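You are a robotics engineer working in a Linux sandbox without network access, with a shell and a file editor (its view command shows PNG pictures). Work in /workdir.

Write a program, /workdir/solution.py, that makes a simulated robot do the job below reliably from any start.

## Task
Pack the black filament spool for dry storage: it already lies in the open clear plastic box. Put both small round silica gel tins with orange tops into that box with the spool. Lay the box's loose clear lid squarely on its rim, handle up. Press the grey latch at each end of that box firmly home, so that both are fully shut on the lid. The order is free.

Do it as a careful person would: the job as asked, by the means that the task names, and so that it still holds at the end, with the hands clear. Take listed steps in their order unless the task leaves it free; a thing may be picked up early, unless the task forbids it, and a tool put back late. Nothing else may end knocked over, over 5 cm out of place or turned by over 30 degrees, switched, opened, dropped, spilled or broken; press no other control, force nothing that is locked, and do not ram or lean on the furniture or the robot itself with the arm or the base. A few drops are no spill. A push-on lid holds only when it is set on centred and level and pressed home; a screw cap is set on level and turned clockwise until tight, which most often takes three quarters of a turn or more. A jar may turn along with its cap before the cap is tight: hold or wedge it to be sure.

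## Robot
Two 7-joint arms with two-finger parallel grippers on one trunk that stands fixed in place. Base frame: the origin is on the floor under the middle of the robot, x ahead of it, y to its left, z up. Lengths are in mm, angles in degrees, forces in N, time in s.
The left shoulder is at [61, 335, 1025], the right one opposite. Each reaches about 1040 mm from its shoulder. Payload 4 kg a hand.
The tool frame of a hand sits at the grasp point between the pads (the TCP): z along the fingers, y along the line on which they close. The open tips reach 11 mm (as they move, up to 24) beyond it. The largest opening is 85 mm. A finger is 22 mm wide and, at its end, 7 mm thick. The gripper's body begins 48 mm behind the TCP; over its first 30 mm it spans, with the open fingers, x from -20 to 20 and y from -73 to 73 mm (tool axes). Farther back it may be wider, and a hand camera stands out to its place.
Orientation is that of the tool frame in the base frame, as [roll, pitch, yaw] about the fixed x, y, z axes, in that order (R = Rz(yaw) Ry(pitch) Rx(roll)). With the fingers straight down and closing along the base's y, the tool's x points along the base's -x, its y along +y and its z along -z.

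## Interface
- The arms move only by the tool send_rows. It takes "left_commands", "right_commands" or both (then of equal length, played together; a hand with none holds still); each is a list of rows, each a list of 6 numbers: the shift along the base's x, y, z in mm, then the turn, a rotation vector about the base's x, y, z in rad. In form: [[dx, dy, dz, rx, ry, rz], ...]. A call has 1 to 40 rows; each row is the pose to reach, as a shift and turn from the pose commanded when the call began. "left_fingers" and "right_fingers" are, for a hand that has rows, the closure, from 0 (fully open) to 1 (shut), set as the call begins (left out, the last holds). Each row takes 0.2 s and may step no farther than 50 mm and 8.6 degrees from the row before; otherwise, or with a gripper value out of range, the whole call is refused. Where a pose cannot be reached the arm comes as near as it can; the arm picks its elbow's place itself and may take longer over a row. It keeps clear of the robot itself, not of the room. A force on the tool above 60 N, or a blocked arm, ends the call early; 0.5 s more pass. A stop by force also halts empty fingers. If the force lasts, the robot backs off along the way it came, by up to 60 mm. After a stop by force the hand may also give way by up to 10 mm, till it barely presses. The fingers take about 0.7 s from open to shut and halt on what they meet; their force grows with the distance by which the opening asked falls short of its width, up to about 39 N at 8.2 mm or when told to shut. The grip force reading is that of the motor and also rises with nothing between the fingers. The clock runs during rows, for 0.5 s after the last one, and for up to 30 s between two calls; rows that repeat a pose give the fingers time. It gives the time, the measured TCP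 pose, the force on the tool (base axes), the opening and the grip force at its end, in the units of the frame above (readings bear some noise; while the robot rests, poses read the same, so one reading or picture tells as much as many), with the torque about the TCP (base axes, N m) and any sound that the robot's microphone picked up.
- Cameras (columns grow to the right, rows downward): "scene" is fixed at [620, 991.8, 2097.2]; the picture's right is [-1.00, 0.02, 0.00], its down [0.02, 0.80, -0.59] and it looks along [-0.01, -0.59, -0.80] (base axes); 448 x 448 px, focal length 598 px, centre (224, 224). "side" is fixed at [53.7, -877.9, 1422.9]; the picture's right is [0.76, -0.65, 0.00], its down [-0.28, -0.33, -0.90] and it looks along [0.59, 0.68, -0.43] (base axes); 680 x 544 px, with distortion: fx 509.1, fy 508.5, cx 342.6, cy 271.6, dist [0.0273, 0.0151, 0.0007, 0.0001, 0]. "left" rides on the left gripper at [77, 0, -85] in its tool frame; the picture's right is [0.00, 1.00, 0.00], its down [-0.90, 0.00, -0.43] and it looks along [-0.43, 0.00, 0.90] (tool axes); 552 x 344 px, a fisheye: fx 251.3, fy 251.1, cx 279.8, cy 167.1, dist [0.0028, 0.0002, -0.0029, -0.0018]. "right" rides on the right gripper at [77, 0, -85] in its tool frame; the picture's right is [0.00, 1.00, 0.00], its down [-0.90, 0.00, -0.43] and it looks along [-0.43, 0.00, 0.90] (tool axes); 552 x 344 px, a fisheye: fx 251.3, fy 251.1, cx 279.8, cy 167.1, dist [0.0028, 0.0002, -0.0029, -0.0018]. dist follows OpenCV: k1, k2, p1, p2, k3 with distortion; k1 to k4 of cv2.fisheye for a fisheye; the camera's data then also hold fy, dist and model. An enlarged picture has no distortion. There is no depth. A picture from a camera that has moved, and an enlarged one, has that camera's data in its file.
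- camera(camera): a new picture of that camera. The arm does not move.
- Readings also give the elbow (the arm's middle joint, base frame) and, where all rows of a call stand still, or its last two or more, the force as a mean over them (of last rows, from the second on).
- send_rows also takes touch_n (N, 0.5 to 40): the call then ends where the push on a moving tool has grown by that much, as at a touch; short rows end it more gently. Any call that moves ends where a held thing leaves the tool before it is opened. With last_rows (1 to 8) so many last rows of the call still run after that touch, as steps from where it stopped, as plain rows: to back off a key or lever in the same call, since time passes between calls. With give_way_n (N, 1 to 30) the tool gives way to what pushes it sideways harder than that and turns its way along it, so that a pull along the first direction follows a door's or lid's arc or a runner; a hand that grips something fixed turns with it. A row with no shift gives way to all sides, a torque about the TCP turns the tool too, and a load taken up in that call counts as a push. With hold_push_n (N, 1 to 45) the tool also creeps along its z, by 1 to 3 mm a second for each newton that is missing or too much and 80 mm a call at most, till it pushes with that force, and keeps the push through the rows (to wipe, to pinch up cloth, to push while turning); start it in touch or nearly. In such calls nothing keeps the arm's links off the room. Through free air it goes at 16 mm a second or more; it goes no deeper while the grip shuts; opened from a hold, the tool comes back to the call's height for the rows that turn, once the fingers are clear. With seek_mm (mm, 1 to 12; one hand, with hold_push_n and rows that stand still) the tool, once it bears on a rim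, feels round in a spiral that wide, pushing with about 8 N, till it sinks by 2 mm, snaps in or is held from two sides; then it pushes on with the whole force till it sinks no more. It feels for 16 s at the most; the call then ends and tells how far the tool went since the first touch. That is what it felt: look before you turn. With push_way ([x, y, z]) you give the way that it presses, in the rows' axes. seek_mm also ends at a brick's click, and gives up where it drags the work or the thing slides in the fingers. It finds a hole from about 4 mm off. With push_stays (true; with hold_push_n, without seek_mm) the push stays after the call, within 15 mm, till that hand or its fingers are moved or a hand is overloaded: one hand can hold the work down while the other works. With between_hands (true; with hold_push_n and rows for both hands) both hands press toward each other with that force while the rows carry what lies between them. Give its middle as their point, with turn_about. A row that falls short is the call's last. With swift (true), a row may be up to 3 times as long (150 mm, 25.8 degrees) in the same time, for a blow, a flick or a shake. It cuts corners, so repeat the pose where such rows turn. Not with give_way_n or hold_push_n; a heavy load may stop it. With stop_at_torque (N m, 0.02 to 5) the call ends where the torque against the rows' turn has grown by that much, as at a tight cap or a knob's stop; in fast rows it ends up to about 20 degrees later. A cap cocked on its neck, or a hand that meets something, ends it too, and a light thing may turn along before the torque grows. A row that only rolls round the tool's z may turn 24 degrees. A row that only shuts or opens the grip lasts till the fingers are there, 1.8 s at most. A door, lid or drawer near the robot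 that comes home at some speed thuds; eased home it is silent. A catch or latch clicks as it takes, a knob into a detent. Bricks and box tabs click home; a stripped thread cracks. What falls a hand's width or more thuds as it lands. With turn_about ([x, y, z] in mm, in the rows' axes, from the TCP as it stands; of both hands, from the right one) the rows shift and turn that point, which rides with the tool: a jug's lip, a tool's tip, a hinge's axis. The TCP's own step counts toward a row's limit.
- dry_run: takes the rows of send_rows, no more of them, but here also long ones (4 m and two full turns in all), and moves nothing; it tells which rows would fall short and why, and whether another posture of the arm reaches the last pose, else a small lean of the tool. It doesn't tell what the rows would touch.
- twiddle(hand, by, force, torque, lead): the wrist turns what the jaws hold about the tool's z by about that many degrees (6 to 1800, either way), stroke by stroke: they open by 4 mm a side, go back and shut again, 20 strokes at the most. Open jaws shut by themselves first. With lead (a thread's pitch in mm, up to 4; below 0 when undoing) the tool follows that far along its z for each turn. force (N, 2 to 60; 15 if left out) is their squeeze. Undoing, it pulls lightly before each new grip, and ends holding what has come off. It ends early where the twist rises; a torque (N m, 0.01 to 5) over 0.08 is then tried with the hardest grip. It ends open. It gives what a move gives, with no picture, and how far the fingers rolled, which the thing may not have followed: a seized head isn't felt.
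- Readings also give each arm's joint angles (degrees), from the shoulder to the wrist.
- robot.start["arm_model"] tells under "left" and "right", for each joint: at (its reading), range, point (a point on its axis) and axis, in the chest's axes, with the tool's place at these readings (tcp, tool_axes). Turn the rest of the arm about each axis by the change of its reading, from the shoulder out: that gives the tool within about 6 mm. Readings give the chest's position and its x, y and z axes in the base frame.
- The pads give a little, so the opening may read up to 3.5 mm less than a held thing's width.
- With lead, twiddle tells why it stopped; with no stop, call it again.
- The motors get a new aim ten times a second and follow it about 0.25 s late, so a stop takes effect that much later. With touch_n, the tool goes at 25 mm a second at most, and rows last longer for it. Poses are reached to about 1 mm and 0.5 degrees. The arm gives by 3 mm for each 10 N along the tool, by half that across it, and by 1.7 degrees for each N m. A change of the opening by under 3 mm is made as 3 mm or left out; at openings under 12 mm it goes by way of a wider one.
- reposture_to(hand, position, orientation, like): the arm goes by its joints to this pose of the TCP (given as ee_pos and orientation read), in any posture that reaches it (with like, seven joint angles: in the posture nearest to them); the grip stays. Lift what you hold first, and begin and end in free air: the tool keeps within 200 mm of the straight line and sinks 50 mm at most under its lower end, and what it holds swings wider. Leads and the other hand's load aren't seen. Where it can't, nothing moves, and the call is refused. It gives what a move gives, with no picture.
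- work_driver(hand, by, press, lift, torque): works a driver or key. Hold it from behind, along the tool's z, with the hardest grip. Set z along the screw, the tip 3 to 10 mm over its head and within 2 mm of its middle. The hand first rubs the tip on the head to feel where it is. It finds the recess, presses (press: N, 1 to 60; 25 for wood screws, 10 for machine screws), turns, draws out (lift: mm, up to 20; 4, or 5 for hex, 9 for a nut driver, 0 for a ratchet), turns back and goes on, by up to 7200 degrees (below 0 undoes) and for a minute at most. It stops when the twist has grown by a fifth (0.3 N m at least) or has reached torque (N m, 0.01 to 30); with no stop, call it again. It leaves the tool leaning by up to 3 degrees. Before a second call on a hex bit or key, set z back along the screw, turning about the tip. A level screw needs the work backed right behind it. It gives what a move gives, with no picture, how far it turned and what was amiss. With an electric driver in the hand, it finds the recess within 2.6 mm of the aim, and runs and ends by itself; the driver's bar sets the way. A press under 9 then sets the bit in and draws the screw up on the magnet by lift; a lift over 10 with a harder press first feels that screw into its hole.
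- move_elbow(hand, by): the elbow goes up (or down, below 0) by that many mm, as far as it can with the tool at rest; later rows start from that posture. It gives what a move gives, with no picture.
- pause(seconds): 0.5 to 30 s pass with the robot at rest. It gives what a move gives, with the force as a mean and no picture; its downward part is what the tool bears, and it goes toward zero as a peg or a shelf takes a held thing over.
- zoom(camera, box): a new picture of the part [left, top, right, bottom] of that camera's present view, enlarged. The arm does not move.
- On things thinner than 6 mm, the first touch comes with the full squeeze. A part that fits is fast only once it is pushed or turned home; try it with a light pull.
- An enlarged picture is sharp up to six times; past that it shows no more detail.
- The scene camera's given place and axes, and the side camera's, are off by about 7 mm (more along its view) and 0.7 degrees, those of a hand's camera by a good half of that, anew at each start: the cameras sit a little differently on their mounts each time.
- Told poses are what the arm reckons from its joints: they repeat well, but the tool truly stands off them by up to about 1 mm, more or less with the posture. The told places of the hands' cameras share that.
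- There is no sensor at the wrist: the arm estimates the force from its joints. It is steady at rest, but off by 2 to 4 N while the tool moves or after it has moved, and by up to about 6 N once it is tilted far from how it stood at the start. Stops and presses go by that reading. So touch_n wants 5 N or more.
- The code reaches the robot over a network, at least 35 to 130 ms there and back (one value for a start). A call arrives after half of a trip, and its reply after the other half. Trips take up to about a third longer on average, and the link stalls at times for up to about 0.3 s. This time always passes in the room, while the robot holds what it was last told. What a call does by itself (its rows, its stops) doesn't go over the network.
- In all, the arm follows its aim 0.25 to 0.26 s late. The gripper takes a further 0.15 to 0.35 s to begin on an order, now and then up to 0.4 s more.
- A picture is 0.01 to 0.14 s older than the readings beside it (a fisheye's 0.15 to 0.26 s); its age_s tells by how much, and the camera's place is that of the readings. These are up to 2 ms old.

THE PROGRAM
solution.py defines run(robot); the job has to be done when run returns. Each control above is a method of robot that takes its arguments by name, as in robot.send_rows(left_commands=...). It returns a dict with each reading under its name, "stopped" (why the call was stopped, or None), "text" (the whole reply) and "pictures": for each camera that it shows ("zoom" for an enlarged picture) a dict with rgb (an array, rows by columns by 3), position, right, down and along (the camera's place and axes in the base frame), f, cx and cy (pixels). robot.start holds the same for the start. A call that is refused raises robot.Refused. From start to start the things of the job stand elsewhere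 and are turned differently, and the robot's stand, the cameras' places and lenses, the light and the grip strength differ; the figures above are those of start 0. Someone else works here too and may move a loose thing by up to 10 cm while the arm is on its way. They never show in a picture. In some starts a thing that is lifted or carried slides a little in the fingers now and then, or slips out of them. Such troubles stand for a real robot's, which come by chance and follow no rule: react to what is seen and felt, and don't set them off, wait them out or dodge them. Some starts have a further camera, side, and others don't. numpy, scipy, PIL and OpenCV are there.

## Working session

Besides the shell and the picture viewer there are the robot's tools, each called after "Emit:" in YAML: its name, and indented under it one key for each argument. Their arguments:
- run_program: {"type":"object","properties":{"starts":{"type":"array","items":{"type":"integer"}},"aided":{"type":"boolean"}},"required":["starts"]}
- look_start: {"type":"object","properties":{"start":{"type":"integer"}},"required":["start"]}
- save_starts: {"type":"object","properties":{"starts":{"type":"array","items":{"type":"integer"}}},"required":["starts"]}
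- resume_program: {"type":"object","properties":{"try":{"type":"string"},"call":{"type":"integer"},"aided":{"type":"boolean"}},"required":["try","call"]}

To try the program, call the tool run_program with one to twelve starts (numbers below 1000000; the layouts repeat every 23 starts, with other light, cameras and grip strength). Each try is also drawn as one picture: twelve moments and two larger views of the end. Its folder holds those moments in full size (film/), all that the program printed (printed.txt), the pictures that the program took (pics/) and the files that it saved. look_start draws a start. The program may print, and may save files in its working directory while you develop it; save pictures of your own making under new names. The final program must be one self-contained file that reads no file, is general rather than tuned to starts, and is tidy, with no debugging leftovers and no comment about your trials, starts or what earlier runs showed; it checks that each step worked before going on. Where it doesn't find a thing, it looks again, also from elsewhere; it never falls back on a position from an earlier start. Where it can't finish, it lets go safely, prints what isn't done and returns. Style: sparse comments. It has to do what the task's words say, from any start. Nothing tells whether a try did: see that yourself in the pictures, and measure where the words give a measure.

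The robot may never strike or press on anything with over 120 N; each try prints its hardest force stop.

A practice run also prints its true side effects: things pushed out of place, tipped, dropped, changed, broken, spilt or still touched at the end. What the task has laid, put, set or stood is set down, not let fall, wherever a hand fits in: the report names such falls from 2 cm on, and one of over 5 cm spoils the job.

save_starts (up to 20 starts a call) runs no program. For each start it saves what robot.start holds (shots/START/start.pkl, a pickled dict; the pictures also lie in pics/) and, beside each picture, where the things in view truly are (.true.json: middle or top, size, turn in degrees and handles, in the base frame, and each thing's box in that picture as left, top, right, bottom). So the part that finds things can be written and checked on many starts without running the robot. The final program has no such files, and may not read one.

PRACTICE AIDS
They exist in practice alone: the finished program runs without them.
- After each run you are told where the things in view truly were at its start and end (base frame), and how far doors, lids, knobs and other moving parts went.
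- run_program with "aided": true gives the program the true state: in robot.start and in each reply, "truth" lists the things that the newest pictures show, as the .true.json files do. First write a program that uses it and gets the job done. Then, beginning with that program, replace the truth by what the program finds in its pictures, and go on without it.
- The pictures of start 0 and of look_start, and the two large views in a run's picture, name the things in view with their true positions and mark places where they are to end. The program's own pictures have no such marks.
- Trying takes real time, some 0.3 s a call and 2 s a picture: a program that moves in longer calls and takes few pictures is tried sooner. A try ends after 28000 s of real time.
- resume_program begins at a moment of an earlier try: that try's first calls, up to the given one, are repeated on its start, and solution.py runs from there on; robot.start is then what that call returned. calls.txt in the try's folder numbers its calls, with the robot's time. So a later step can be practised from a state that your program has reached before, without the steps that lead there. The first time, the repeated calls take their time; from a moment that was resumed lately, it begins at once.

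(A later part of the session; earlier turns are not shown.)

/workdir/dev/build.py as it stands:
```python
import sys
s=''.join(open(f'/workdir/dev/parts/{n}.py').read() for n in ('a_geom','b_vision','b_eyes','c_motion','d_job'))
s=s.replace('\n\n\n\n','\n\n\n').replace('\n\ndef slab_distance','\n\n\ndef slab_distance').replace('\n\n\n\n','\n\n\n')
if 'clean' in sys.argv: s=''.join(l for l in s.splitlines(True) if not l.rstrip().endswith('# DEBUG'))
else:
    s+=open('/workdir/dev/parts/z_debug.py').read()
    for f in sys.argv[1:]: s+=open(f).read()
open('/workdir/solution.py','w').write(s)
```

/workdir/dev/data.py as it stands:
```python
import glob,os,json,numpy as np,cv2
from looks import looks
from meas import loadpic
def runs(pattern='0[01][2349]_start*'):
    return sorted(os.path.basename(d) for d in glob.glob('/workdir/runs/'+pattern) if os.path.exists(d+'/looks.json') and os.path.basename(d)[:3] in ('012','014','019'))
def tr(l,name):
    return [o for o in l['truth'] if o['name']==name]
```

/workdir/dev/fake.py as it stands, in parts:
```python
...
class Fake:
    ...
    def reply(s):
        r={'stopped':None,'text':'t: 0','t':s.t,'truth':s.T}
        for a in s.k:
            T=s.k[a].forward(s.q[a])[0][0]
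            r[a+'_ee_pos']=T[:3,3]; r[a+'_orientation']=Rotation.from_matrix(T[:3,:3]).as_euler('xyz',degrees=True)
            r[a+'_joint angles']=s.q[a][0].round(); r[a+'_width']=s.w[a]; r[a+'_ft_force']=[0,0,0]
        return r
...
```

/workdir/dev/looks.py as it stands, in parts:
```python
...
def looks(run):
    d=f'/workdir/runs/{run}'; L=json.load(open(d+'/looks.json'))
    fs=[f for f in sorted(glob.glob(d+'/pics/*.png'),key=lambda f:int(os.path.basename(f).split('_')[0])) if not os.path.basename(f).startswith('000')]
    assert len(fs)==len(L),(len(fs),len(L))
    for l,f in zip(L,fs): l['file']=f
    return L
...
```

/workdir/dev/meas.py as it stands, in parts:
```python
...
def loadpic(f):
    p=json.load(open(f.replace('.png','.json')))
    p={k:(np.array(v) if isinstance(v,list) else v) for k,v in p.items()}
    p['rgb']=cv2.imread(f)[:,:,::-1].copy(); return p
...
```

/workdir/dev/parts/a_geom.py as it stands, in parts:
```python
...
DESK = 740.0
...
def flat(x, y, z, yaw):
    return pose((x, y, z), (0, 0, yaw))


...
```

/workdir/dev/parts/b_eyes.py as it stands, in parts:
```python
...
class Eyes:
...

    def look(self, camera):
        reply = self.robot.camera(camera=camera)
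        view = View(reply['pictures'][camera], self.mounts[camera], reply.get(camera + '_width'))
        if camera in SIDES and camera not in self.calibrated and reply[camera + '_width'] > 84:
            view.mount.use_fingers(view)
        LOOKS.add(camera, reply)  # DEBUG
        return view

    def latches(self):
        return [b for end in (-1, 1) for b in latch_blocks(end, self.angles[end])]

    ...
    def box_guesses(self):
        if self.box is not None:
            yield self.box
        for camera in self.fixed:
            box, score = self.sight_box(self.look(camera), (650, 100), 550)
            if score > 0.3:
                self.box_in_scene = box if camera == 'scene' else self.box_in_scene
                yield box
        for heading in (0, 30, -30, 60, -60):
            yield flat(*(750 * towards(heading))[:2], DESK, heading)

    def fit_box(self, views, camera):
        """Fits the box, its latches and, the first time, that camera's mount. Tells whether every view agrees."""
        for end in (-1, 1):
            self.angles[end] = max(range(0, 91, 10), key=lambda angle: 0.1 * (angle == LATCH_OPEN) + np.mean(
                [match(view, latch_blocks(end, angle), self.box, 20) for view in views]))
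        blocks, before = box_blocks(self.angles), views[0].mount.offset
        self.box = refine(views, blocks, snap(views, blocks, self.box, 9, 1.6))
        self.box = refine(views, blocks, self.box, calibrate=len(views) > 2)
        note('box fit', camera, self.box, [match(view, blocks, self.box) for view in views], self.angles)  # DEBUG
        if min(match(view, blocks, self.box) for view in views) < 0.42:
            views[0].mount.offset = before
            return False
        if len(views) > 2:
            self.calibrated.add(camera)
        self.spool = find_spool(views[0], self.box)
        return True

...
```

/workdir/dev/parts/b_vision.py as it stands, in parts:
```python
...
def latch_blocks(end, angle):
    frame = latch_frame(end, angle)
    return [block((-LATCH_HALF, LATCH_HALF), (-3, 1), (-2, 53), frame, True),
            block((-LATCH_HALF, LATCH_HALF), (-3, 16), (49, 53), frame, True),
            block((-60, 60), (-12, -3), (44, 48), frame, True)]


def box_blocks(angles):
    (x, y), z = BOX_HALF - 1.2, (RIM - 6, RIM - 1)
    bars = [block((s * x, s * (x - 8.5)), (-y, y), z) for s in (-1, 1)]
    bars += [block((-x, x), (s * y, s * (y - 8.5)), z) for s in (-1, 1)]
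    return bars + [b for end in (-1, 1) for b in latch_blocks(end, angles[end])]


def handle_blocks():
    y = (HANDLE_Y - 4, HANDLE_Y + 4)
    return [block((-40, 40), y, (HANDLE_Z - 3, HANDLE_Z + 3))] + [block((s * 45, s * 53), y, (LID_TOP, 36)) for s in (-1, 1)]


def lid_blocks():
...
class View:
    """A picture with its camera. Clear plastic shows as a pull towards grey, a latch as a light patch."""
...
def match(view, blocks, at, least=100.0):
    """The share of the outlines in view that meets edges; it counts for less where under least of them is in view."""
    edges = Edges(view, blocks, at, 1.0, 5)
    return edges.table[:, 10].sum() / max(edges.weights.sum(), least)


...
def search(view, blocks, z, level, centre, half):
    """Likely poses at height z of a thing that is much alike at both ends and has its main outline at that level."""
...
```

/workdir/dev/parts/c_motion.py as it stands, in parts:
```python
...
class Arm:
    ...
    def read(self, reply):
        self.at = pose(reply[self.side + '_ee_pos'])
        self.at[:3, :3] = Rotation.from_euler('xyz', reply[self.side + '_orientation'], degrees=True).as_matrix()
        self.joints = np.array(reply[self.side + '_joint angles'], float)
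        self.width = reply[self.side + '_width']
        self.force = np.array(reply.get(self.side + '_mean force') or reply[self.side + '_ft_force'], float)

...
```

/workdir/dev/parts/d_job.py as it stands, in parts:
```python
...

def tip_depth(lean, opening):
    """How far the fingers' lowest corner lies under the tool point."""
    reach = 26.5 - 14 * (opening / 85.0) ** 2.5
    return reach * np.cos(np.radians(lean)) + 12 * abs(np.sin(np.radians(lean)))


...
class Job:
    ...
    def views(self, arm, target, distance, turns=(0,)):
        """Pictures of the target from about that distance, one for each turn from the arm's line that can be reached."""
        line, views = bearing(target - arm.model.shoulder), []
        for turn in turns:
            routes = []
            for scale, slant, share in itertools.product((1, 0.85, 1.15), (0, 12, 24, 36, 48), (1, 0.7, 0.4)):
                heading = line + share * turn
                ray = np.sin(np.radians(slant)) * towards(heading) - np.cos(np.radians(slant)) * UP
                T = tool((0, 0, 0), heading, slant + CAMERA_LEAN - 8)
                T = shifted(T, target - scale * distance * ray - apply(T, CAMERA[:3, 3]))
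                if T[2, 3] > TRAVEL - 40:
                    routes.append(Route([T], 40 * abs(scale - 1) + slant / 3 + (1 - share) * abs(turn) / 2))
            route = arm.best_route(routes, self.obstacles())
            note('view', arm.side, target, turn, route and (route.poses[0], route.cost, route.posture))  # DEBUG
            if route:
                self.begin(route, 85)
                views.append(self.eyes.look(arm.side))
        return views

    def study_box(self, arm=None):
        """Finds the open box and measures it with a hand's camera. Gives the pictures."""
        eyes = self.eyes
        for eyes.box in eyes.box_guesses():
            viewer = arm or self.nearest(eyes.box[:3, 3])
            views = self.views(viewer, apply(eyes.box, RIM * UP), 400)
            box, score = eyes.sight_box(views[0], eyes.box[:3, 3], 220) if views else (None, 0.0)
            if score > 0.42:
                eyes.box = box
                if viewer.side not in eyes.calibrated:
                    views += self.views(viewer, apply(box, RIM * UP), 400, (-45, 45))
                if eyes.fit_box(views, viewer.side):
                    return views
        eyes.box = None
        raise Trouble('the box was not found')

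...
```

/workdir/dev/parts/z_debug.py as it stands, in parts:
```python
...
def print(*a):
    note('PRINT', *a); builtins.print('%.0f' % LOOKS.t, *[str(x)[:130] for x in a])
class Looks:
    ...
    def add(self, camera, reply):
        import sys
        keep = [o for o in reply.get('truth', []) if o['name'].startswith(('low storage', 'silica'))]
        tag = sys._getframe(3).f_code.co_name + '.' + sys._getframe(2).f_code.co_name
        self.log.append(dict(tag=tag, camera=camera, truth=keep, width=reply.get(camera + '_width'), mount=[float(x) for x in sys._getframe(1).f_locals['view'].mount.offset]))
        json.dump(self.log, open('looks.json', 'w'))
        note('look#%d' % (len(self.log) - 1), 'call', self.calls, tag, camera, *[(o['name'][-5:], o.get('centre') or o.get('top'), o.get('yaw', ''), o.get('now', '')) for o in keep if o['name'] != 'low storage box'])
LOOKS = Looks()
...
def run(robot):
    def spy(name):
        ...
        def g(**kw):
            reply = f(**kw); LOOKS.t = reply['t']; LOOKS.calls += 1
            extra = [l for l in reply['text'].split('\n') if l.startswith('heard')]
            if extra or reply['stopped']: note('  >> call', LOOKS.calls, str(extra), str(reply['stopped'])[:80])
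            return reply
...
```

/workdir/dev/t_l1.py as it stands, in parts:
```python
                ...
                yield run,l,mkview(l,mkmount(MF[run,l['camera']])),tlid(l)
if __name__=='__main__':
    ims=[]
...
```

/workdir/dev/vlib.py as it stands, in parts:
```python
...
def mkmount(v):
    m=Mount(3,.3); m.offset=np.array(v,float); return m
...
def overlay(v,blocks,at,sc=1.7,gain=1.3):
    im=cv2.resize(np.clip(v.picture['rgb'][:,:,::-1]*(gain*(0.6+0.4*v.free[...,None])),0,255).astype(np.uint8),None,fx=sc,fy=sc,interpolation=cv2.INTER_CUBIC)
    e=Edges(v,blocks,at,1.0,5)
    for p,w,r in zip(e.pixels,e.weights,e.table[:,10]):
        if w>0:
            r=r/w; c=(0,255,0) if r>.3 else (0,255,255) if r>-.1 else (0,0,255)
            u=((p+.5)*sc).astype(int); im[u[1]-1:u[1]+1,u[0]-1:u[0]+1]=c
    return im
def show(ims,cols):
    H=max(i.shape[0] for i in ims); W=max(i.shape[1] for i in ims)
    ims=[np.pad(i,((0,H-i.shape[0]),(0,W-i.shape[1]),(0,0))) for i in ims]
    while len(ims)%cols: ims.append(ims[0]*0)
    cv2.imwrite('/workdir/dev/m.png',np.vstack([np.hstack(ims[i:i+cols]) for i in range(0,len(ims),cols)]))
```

Emit:
run_program:
  starts: [1,9]

```text
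start 1: the program crashed; ended at 0 s after 1 calls; force stops 0; side effects: none; picture: runs/020_start1/film.png
truly, at the start (base frame, mm): silica gel tin middle [530.0, 450.0, 751.0], turned -90.0 degrees; low storage box top [750.0, 100.0, 744.0], turned 0.0 degrees; silica gel tin middle [538.0, 295.0, 751.0], turned -108.0 degrees; low storage box lid middle [715.0, -397.0, 765.0], turned -87.0 degrees; low storage box rim top [750.0, 100.0, 980.0], turned 0.0 degrees; low storage box front latch middle [750.0, -182.0, 950.0], turned to 70.0 degrees (shut 0.0, open 70.0); low storage box back latch middle [750.0, 382.0, 950.0], turned to 70.0 degrees (shut 0.0, open 70.0)
truly, at the end (base frame, mm): silica gel tin middle [530.0, 450.0, 751.0], turned -90.0 degrees; low storage box top [750.0, 100.0, 744.0], turned 0.0 degrees; silica gel tin middle [538.0, 295.0, 751.0], turned -108.0 degrees; low storage box lid middle [715.0, -397.0, 765.0], turned -87.0 degrees; low storage box rim top [750.0, 100.0, 980.0], turned 0.0 degrees; low storage box front latch middle [750.0, -182.0, 950.0], turned to 70.0 degrees (shut 0.0, open 70.0); low storage box back latch middle [750.0, 382.0, 950.0], turned to 70.0 degrees (shut 0.0, open 70.0)
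truly, parts that move: low storage box front latch turns from 0 (shut) to 70 (open) degrees: 70 at the start, 70 to 70 on the way, 70 at the end; low storage box back latch turns from 0 (shut) to 70 (open) degrees: 70 at the start, 70 to 70 on the way, 70 at the end
Traceback (most recent call last):
  File "solution.py", line 1360, in run
    plain_run(robot)
    ~~~~~~~~~^^^^^^^
  File "solution.py", line 1319, in run
    if not job.attempt(job.pack_tins, 12):
           ~~~~~~~~~~~^^^^^^^^^^^^^^^^^^^
  File "solution.py", line 1303, in attempt
    if step():
       ~~~~^^
  File "solution.py", line 1079, in pack_tins
    tins = self.survey_tins()
  File "solution.py", line 973, in survey_tins
    for view in self.study_box():
                ~~~~~~~~~~~~~~^^
  File "solution.py", line 956, in study_box
    for eyes.box in eyes.box_guesses():
                    ~~~~~~~~~~~~~~~~^^
  File "solution.py", line 473, in box_guesses
    box, score = self.sight_box(self.look(camera), (650, 100), 550)
                                ~~~~~~~~~^^^^^^^^
  File "solution.py", line 454, in look
    reply = self.robot.camera(camera=camera)
  File "solution.py", line 1354, in g
    reply = f(**kw); LOOKS.t = reply['t']; LOOKS.calls += 1
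                               ~~~~~^^^^^
KeyError: 't'

start 9: the program crashed; ended at 0 s after 1 calls; force stops 0; side effects: none; picture: runs/020_start9/film.png
truly, at the start (base frame, mm): silica gel tin middle [92.0, 658.0, 751.0], turned -45.0 degrees; low storage box top [495.0, 566.0, 744.0], turned 45.0 degrees; silica gel tin middle [276.0, 491.0, 751.0], turned 124.0 degrees; low storage box lid middle [834.0, 198.0, 765.0], turned -45.0 degrees; low storage box rim top [495.0, 566.0, 980.0], turned 45.0 degrees; low storage box front latch middle [695.0, 366.0, 950.0], turned to 70.0 degrees (shut 0.0, open 70.0); low storage box back latch middle [295.0, 765.0, 950.0], turned to 70.0 degrees (shut 0.0, open 70.0)
truly, at the end (base frame, mm): silica gel tin middle [92.0, 658.0, 751.0], turned -45.0 degrees; low storage box top [495.0, 566.0, 744.0], turned 45.0 degrees; silica gel tin middle [276.0, 491.0, 751.0], turned 124.0 degrees; low storage box lid middle [834.0, 198.0, 765.0], turned -45.0 degrees; low storage box rim top [495.0, 566.0, 980.0], turned 45.0 degrees; low storage box front latch middle [695.0, 366.0, 950.0], turned to 70.0 degrees (shut 0.0, open 70.0); low storage box back latch middle [295.0, 765.0, 950.0], turned to 70.0 degrees (shut 0.0, open 70.0)
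truly, parts that move: low storage box front latch turns from 0 (shut) to 70 (open) degrees: 70 at the start, 70 to 70 on the way, 70 at the end; low storage box back latch turns from 0 (shut) to 70 (open) degrees: 70 at the start, 70 to 70 on the way, 70 at the end
Traceback (most recent call last):
  File "solution.py", line 1360, in run
    plain_run(robot)
    ~~~~~~~~~^^^^^^^
  File "solution.py", line 1319, in run
    if not job.attempt(job.pack_tins, 12):
           ~~~~~~~~~~~^^^^^^^^^^^^^^^^^^^
  File "solution.py", line 1303, in attempt
    if step():
       ~~~~^^
  File "solution.py", line 1079, in pack_tins
    tins = self.survey_tins()
  File "solution.py", line 973, in survey_tins
    for view in self.study_box():
                ~~~~~~~~~~~~~~^^
  File "solution.py", line 956, in study_box
    for eyes.box in eyes.box_guesses():
                    ~~~~~~~~~~~~~~~~^^
  File "solution.py", line 473, in box_guesses
    box, score = self.sight_box(self.look(camera), (650, 100), 550)
                                ~~~~~~~~~^^^^^^^^
  File "solution.py", line 454, in look
    reply = self.robot.camera(camera=camera)
  File "solution.py", line 1354, in g
    reply = f(**kw); LOOKS.t = reply['t']; LOOKS.calls += 1
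                               ~~~~~^^^^^
KeyError: 't'
```

```bash
cd /workdir/dev; python3 - <<'E'
def sub(f,*pairs):
    s=open('parts/'+f).read()
    for a,b in pairs:
        assert a in s,a
        s=s.replace(a,b)
    open('parts/'+f,'w').write(s)
sub('b_eyes.py',('def look(self, camera):','def look(self, camera, opening=None):'),("reply.get(camera + '_width'))","opening)"),("reply[camera + '_width'] > 84","opening > 84"))
sub('d_job.py',('eyes.look(arm.side)','eyes.look(arm.side, arm.width)'))
sub('z_debug.py',("LOOKS.t = reply['t']","LOOKS.t = reply.get('t', LOOKS.t)"),("reply['text'].split","reply.get('text', '').split"),("if extra or reply['stopped']:","if extra or reply.get('stopped'):"),("width=reply.get(camera + '_width')","width=sys._getframe(1).f_locals['opening']"))
E
cat > ed.py <<'E'
def sub(f,*pairs):
    s=open('/workdir/dev/parts/'+f).read()
    for a,b in pairs:
        assert a in s,a
        s=s.replace(a,b)
    open('/workdir/dev/parts/'+f,'w').write(s)
def swap(f,a,b,new):
    s=open('/workdir/dev/parts/'+f).read()
    i=s.index(a); j=s.index(b,i+1) if b else len(s)
    open('/workdir/dev/parts/'+f,'w').write(s[:i]+new+s[j:])
E
python3 build.py
```

```text
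(no output)
```

Emit:
run_program:
  starts: [1]

```text
start 1: the program ran to its end; ended at 272 s after 112 calls; force stops 0; side effects: none; picture: runs/021_start1/film.png
truly, at the start (base frame, mm): silica gel tin middle [530.0, 450.0, 751.0], turned -90.0 degrees; low storage box top [750.0, 100.0, 744.0], turned 0.0 degrees; silica gel tin middle [538.0, 295.0, 751.0], turned -108.0 degrees; low storage box lid middle [715.0, -397.0, 765.0], turned -87.0 degrees; low storage box rim top [750.0, 100.0, 980.0], turned 0.0 degrees; low storage box front latch middle [750.0, -182.0, 950.0], turned to 70.0 degrees (shut 0.0, open 70.0); low storage box back latch middle [750.0, 382.0, 950.0], turned to 70.0 degrees (shut 0.0, open 70.0)
truly, at the end (base frame, mm): silica gel tin middle [803.0, 227.0, 755.0], turned -90.0 degrees; low storage box top [751.0, 102.0, 744.0], turned 0.0 degrees; silica gel tin middle [830.0, 153.0, 755.0], turned -180.0 degrees; low storage box lid middle [753.0, 104.0, 993.0], turned 0.0 degrees; low storage box rim top [751.0, 102.0, 980.0], turned 0.0 degrees; low storage box front latch middle [752.0, -151.0, 972.0], turned to 0.0 degrees (shut 0.0, open 70.0); low storage box back latch middle [751.0, 355.0, 972.0], turned to 0.0 degrees (shut 0.0, open 70.0); shaft coupler middle [1016.0, -464.0, 949.0], turned -90.0 degrees; filament spool middle [762.0, -6.0, 775.0], turned 0.0 degrees; mouse mat middle [775.0, 585.0, 741.0], turned -87.0 degrees; mouse middle [730.0, 625.0, 761.0], turned -65.0 degrees; shaft coupler middle [1019.0, -498.0, 949.0], turned -107.0 degrees; low storage box middle [751.0, 102.0, 860.0], turned 0.0 degrees; bed spring middle [1014.0, -461.0, 884.0], turned -97.0 degrees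; bed spring middle [1013.0, -487.0, 884.0], turned -87.0 degrees; orange organiser top row left drawer middle [1054.0, -498.0, 948.0], slid to 0.0 (shut 0.0, open 80.0)
truly, parts that move: low storage box front latch turns from 0 (shut) to 70 (open) degrees: 70 at the start, -0 to 70 on the way, 0 at the end; low storage box back latch turns from 0 (shut) to 70 (open) degrees: 70 at the start, -0 to 70 on the way, 0 at the end; mouse wheel turns from 0 (shut) to 360 (open) degrees: 0 at the start, 0 to 0 on the way, 0 at the end; left desk unit top drawer slides from 0 (shut) to 400 (open) mm: 0 at the start, 0 to 0 on the way, 0 at the end; left desk unit fourth drawer slides from 0 (shut) to 400 (open) mm: 0 at the start, 0 to 0 on the way, 0 at the end; orange organiser top row left drawer slides from 0 (shut) to 80 (open) mm: 0 at the start, 0 to 0 on the way, 0 at the end; middle desk unit top drawer slides from 0 (shut) to 400 (open) mm: 0 at the start, 0 to 0 on the way, 0 at the end; middle desk unit fourth drawer slides from 0 (shut) to 400 (open) mm: 0 at the start, 0 to 0 on the way, 0 at the end
```

```bash
cd /workdir; cut -c1-230 runs/021_start1/log.txt
```

```text
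    0 look#0 call 1 study_box.box_guesses scene
    0 box seen <746.3 106.9 740.0 |0.4> 0.63
    0 view left [746 107 980] 0 [<643.4 141.2 1259.4 |-18.4> 12.0 [42.7 28.4 58 45.2 -35.6 88 16.1]]
   12 look#1 call 4 study_box.views left
   12 box seen <756.0 99.2 740.0 |-0.3> 0.43
   12 view left [756 99 980] -45 [<694.1 224.6 1175.9 |-63.7> 14.0 None]
   16 look#2 call 6 study_box.views left
   16 view left [756 99 980] 45 [<608.7 26.5 1230.7 |26.3> 8.0 None]
   16 park right [<403.0 -334.6 1190.0 |60.0> 313 None]
   26 look#3 call 9 study_box.views left
   26 box fit left <751.9 99.0 740.0 |-0.1> [0.43 0.58 0.53] {-1: 70, 1: 70}
   26 tins [[[532 295] 0.13]]
   26 tins [[[540 294] 0.12] [[949 -422] 0.11] [[1084 -66] 0.10]]
   26 tins [[[531 448] 0.28]]
   26 look#4 call 10 survey_tins.tin_guesses scene
   26 tins [[[523 454] 0.45] [[533 298] 0.42]]
   26 view left [533 298 751] 0 [<484.6 302.2 1126.9 |-4.4> 0.00 None]
   31 look#5 call 12 survey_tins.views left
   31 tins [[[539 294] 0.52] [[530 449] 0.50]]
   31 tin route left 8.2 None [[<526.3 448.1 767.9 |15.0> 20.0] [<798.0 222.9 771.9 |15.0> 20.0]]
   36 look#6 call 14 move_tin.follow_box scene
   36 follow 0.82 0.82 1.50
   40 look#7 call 16 pack_tins.move_tin left
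   40 tins [[[530 450] 0.55]]
   46 grasp 46.5 <526.0 448.5 767.7 |15.1> [0.06 -0.12 1.62]
   52 look#8 call 21 move_tin.follow_box scene
   52 follow 0.74 0.74 1.15
   58 placed 46.5 [0.06 -0.02 -0.15] [0.20 -2.00 1.20]
   64 view left [752 99 980] 0 [<649.2 134.1 1259.4 |-18.9> 4.0 None]
   67 look#9 call 28 study_box.views left
   67 box seen <752.3 98.9 740.0 |-0.2> 0.44
   67 box fit left <752.3 99.0 740.0 |-0.3> [0.44] {-1: 70, 1: 70}
   67 tins [[[803 224] 0.42] [[530 294] 0.08]]
   67 look#10 call 29 survey_tins.tin_guesses scene
   67 tins [[[533 299] 0.42] [[798 222] 0.11]]
   67 view left [533 299 751] 0 [<484.7 302.2 1126.9 |-4.4> 0.00 None]
   72 look#11 call 31 survey_tins.views left
   72 tins [[[538 295] 0.50]]
   72 tin route left 26.6 None [[<532.7 291.6 768.0 |30.0> 30.0] [<823.3 152.9 772.0 |-45.0> 30.0]]
   77 look#12 call 33 move_tin.follow_box scene
   77 follow 0.82 0.83 1.32
   81 look#13 call 35 pack_tins.move_tin left
   81 tins [[[538 294] 0.56]]
   87 grasp 46.8 <533.3 291.7 767.5 |30.0> [0.90 -2.07 -1.34]
   94 look#14 call 40 move_tin.follow_box scene
   94 follow 0.82 0.82 1.45
  100 placed 46.5 [0.68 0.81 5.6] [-1.00 -0.60 8.4]
  106 view left [752 99 980] 0 [<649.6 134.1 1259.4 |-18.8> 4.0 None]
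  110 look#15 call 47 study_box.views left
  110 box seen <752.4 99.0 740.0 |-0.3> 0.43
  110 box fit left <752.3 99.1 740.0 |-0.3> [0.43] {-1: 70, 1: 70}
  110 tins [[[829 149] 0.44] [[803 224] 0.43]]
  110 look#16 call 48 find_lid.lid_guesses scene
  110 lid seen <715.3 -395.4 740.0 |94.1> 0.42
  110 look#17 call 49 find_lid.lid_guesses side
  110 lid seen <716.2 -394.4 740.0 |93.8> 0.46
  110 view right [752 99 980] 0 [<613.3 11.6 1230.7 |32.2> 9.4 None]
  110 park left [<500.2 335.2 1190.0 |0.0> 345 None]
  123 look#18 call 52 study_box.views right
  123 box seen <750.6 99.1 740.0 |-0.2> 0.71
  123 view right [751 99 980] -45 [<543.0 146.1 1191.1 |-12.8> 12.0 None]
  123 park left [<473.6 485.7 1190.0 |0.0> 316 None]
  129 look#19 call 55 study_box.views right
  129 view right [751 99 980] 45 [<703.6 -108.4 1191.1 |77.2> 12.0 None]
  134 look#20 call 57 study_box.views right
  134 box fit right <749.5 102.3 740.0 |-0.1> [0.71 0.58 0.75] {-1: 70, 1: 70}
  134 view right [716 -394 740] 0 [<668.3 -390.0 1115.9 |-5.2> 0.00 None]
  138 look#21 call 59 find_lid.views right
  138 lid seen <715.6 -396.4 740.0 |93.3> 0.68
  138 view right [716 -396 740] 30 [<671.9 -416.4 1115.9 |24.6> 0.00 None]
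  142 look#22 call 61 find_lid.views right
  142 lid fit <715.3 -395.7 740.0 |-86.8> [0.67 0.69] 0.73
  142 lid route left 40.6 None [50 -1 0] [<584.2 -338.5 1090.0 |-128.3> <584.2 -338.5 807.9 |-128.3> <610.2 -375.4 786.4 |-128.3> <610.0 -375.4 808.2 |-130.0> <596.6 -395.4 808.2 |-130.0> <596.6 -395.4 1081.2 |-130.0> <578.9 -172.
  142 park right [<233.0 -629.1 1190.0 |-60.0> 383 None]
  153 look#23 call 64 lay_lid.carry_lid left
  153 lid seen <714.4 -397.5 740.0 |93.6> 0.63
  153 look#24 call 65 carry_lid.follow_box scene
  153 follow 0.83 0.82 1.59
  162 grasp 10.1 <609.8 -375.2 785.4 |-128.0> [0.87 0.06 0.39]
  177 look#25 call 72 carry_lid.follow_box scene
  177 follow 0.51 0.51 1.15
  182   >> call 74 [] stopped in row 6 (left hand): the force on the tool changed by as much as was as
  182 touched [0.05 0.12 11.5] [0.50 -0.40 -2.10]
  191 seat 8 [-0.75 -1.28 -0.57] 10.1
  198 view right [749 102 980] 30 [<673.6 -43.4 1230.7 |62.5> 8.0 None]
  198 park left [<500.2 335.2 1190.0 |0.0> 418 [-0.01 10.5 1.32 69 -0.46 90 1.23]]
  217 look#26 call 83 lid_is_square.views right
  217 view right [749 102 980] -30 [<585.4 95.2 1230.7 |2.5> 8.0 None]
  217 park left [<379.7 451.5 1190.0 |0.0> 369 None]
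  223 look#27 call 86 lid_is_square.views right
  223 lid seen <754.0 106.5 968.0 |-0.7> 0.51
  223 lidded <750.9 104.9 740.0 |-0.4> [0.59 0.48] <-1.6 -1.8 228.0 |0.1> [0.52 0.46] 2.87
  223 latch route left 35.0 [-6.7 44.1 54 73 -90 90 102]
  232 latch route right 7.0 None
  236 look#28 call 90 press_latches.follow_box scene
  236 follow 0.55 0.54 0.68
  248   >> call 95 ['heard: click'] None
  252   >> call 96 ['heard: click'] None
  267 press [20.8 26.4] 0.59
  272 cpu 31.0
```

View /workdir/runs/021_start1/film.png

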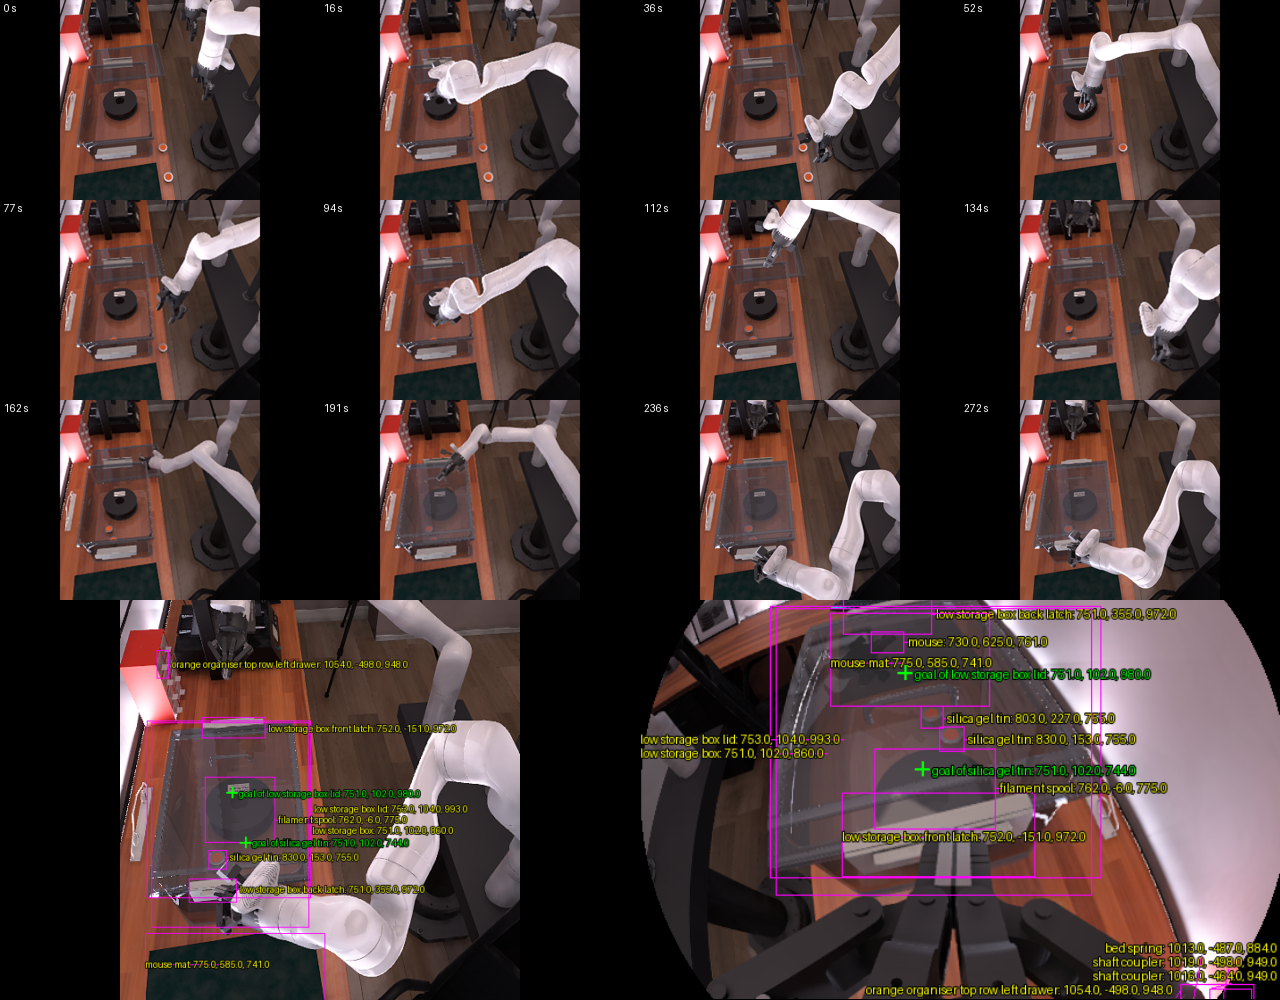

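```bash
cd /workdir/dev; cat > ov.py <<'E'
# usage: ov.py cols run:index[:model:x,y,yaw[,z]] ...
from vlib import *
def getview(run,k):
    l=looks(run)[k]; m=mkmount(l['mount']); return View(loadpic(l['file']),m,l['width']),l
if __name__=='__main__':
    ims=[]
    for a in sys.argv[2:]:
        run,k,*rest=a.split(':'); v,l=getview(run,int(k)); sc=float(os.environ.get('SC',1.5))
        if rest:
            p=list(map(float,rest[1].split(','))); at=flat(p[0],p[1],p[3] if len(p)>3 else DESK,p[2])
            bl={'box':box_blocks({-1:70,1:70}),'lid':lid_blocks()+handle_blocks(),'latch':latch_blocks(1,70)+latch_blocks(-1,70),'shut':latch_blocks(1,0)+latch_blocks(-1,0)}[rest[0]]
            im=overlay(v,bl,at,sc); print(a,match(v,bl,at))
        else: im=cv2.resize(np.clip(v.picture['rgb'][:,:,::-1]*1.25,0,255).astype(np.uint8),None,fx=sc,fy=sc,interpolation=cv2.INTER_CUBIC)
        cv2.putText(im,a+' '+l['tag'],(4,14),0,0.5,(0,255,255),1); ims.append(im)
    show(ims,int(sys.argv[1]))
E
python3 ov.py 2 021_start1:9:box:752.3,99,-0.3 021_start1:9:box:750,100,0 021_start1:9 021_start1:21
```

```text
021_start1:9:box:752.3,99,-0.3 0.43567988029147753
021_start1:9:box:750,100,0 0.4053924990278375
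```

View /workdir/dev/m.png

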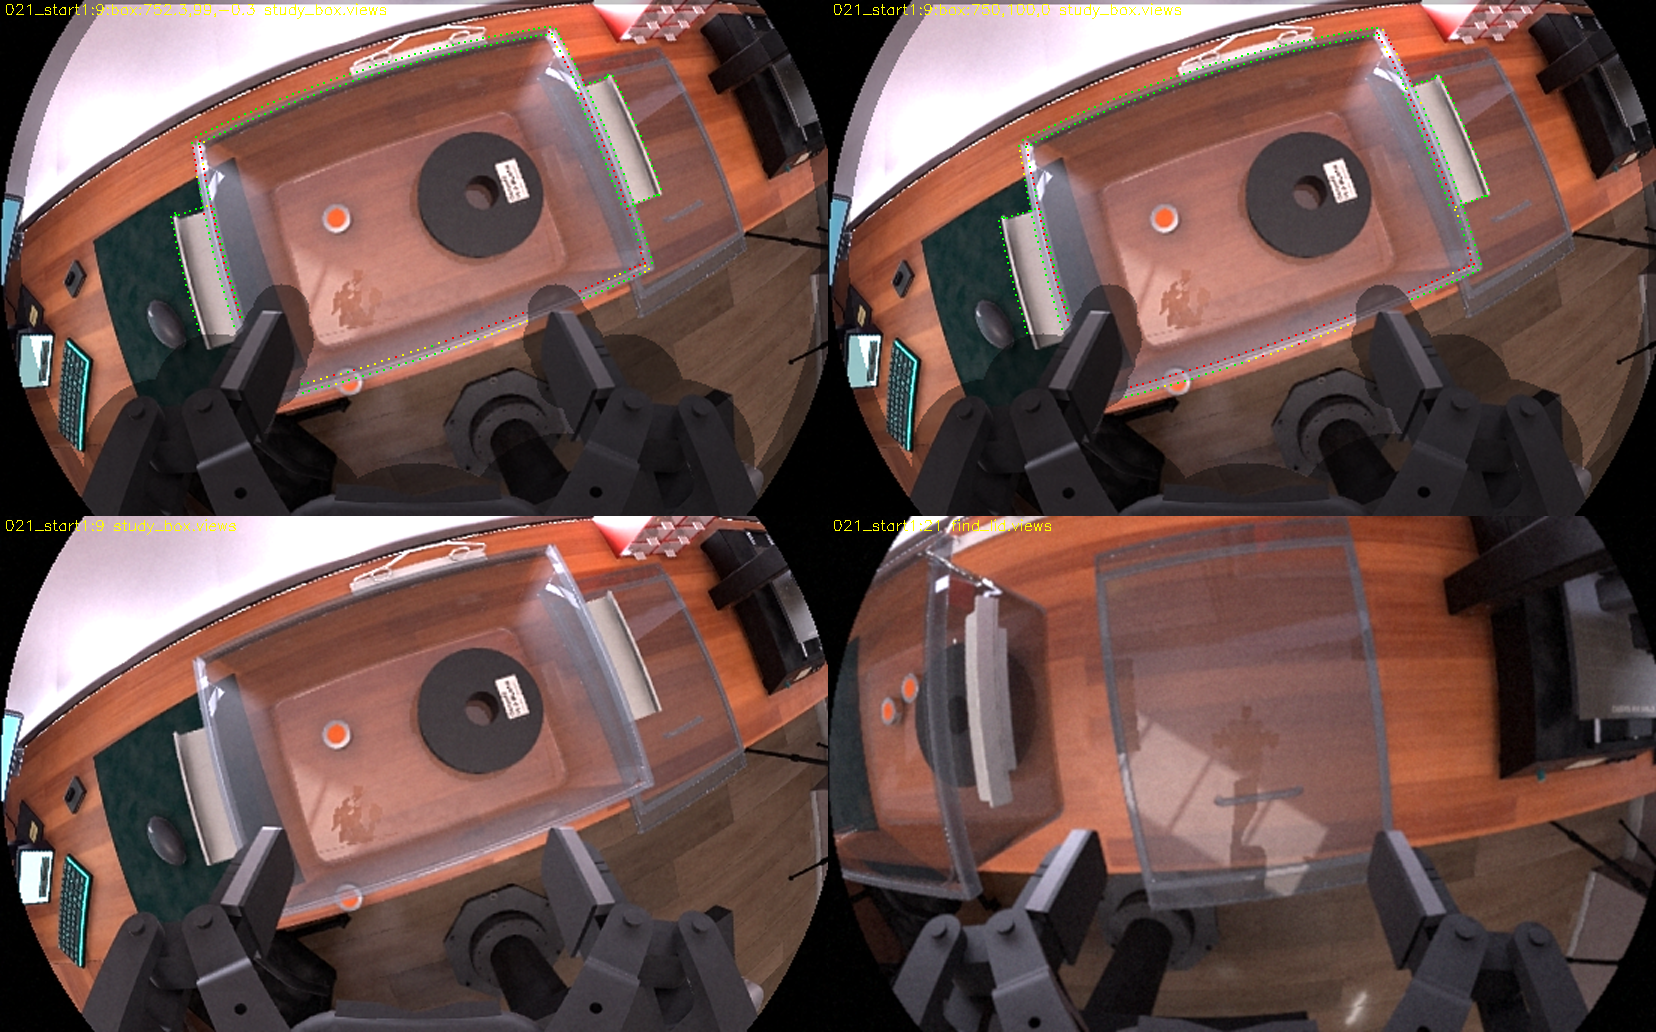

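```bash
cd /workdir/dev; python3 - <<'E'
from ed import *
sub('b_eyes.py',("for view in views], self.angles)","for view in views], [match(view, self.latches(), self.box) for view in views], self.angles)"),
 ("if min(match(view, blocks, self.box) for view in views) < 0.42:","if min(match(view, part, self.box) for view in views for part in (blocks, self.latches())) < 0.3:"))
sub('d_job.py',("if score > 0.42:","if score > 0.3:"))
E
python3 build.py
cat > brief.py <<'E'
import sys,glob,re
pat=sys.argv[2] if len(sys.argv)>2 else 'PRINT|box fit|lid fit|lid route|tin route|seat|touched|lidded|press|cpu|thud|left the'
for d in sorted(glob.glob(f'/workdir/runs/{sys.argv[1]}*')):
    print('==',d.split('/')[-1])
    for l in open(d+'/log.txt'):
        if re.search(pat,l) and 'look#' not in l or 'look#' in pat and 'look#' in l: print(l.rstrip()[:int(sys.argv[3]) if len(sys.argv)>3 else 135])
E
```

```text
(no output)
```

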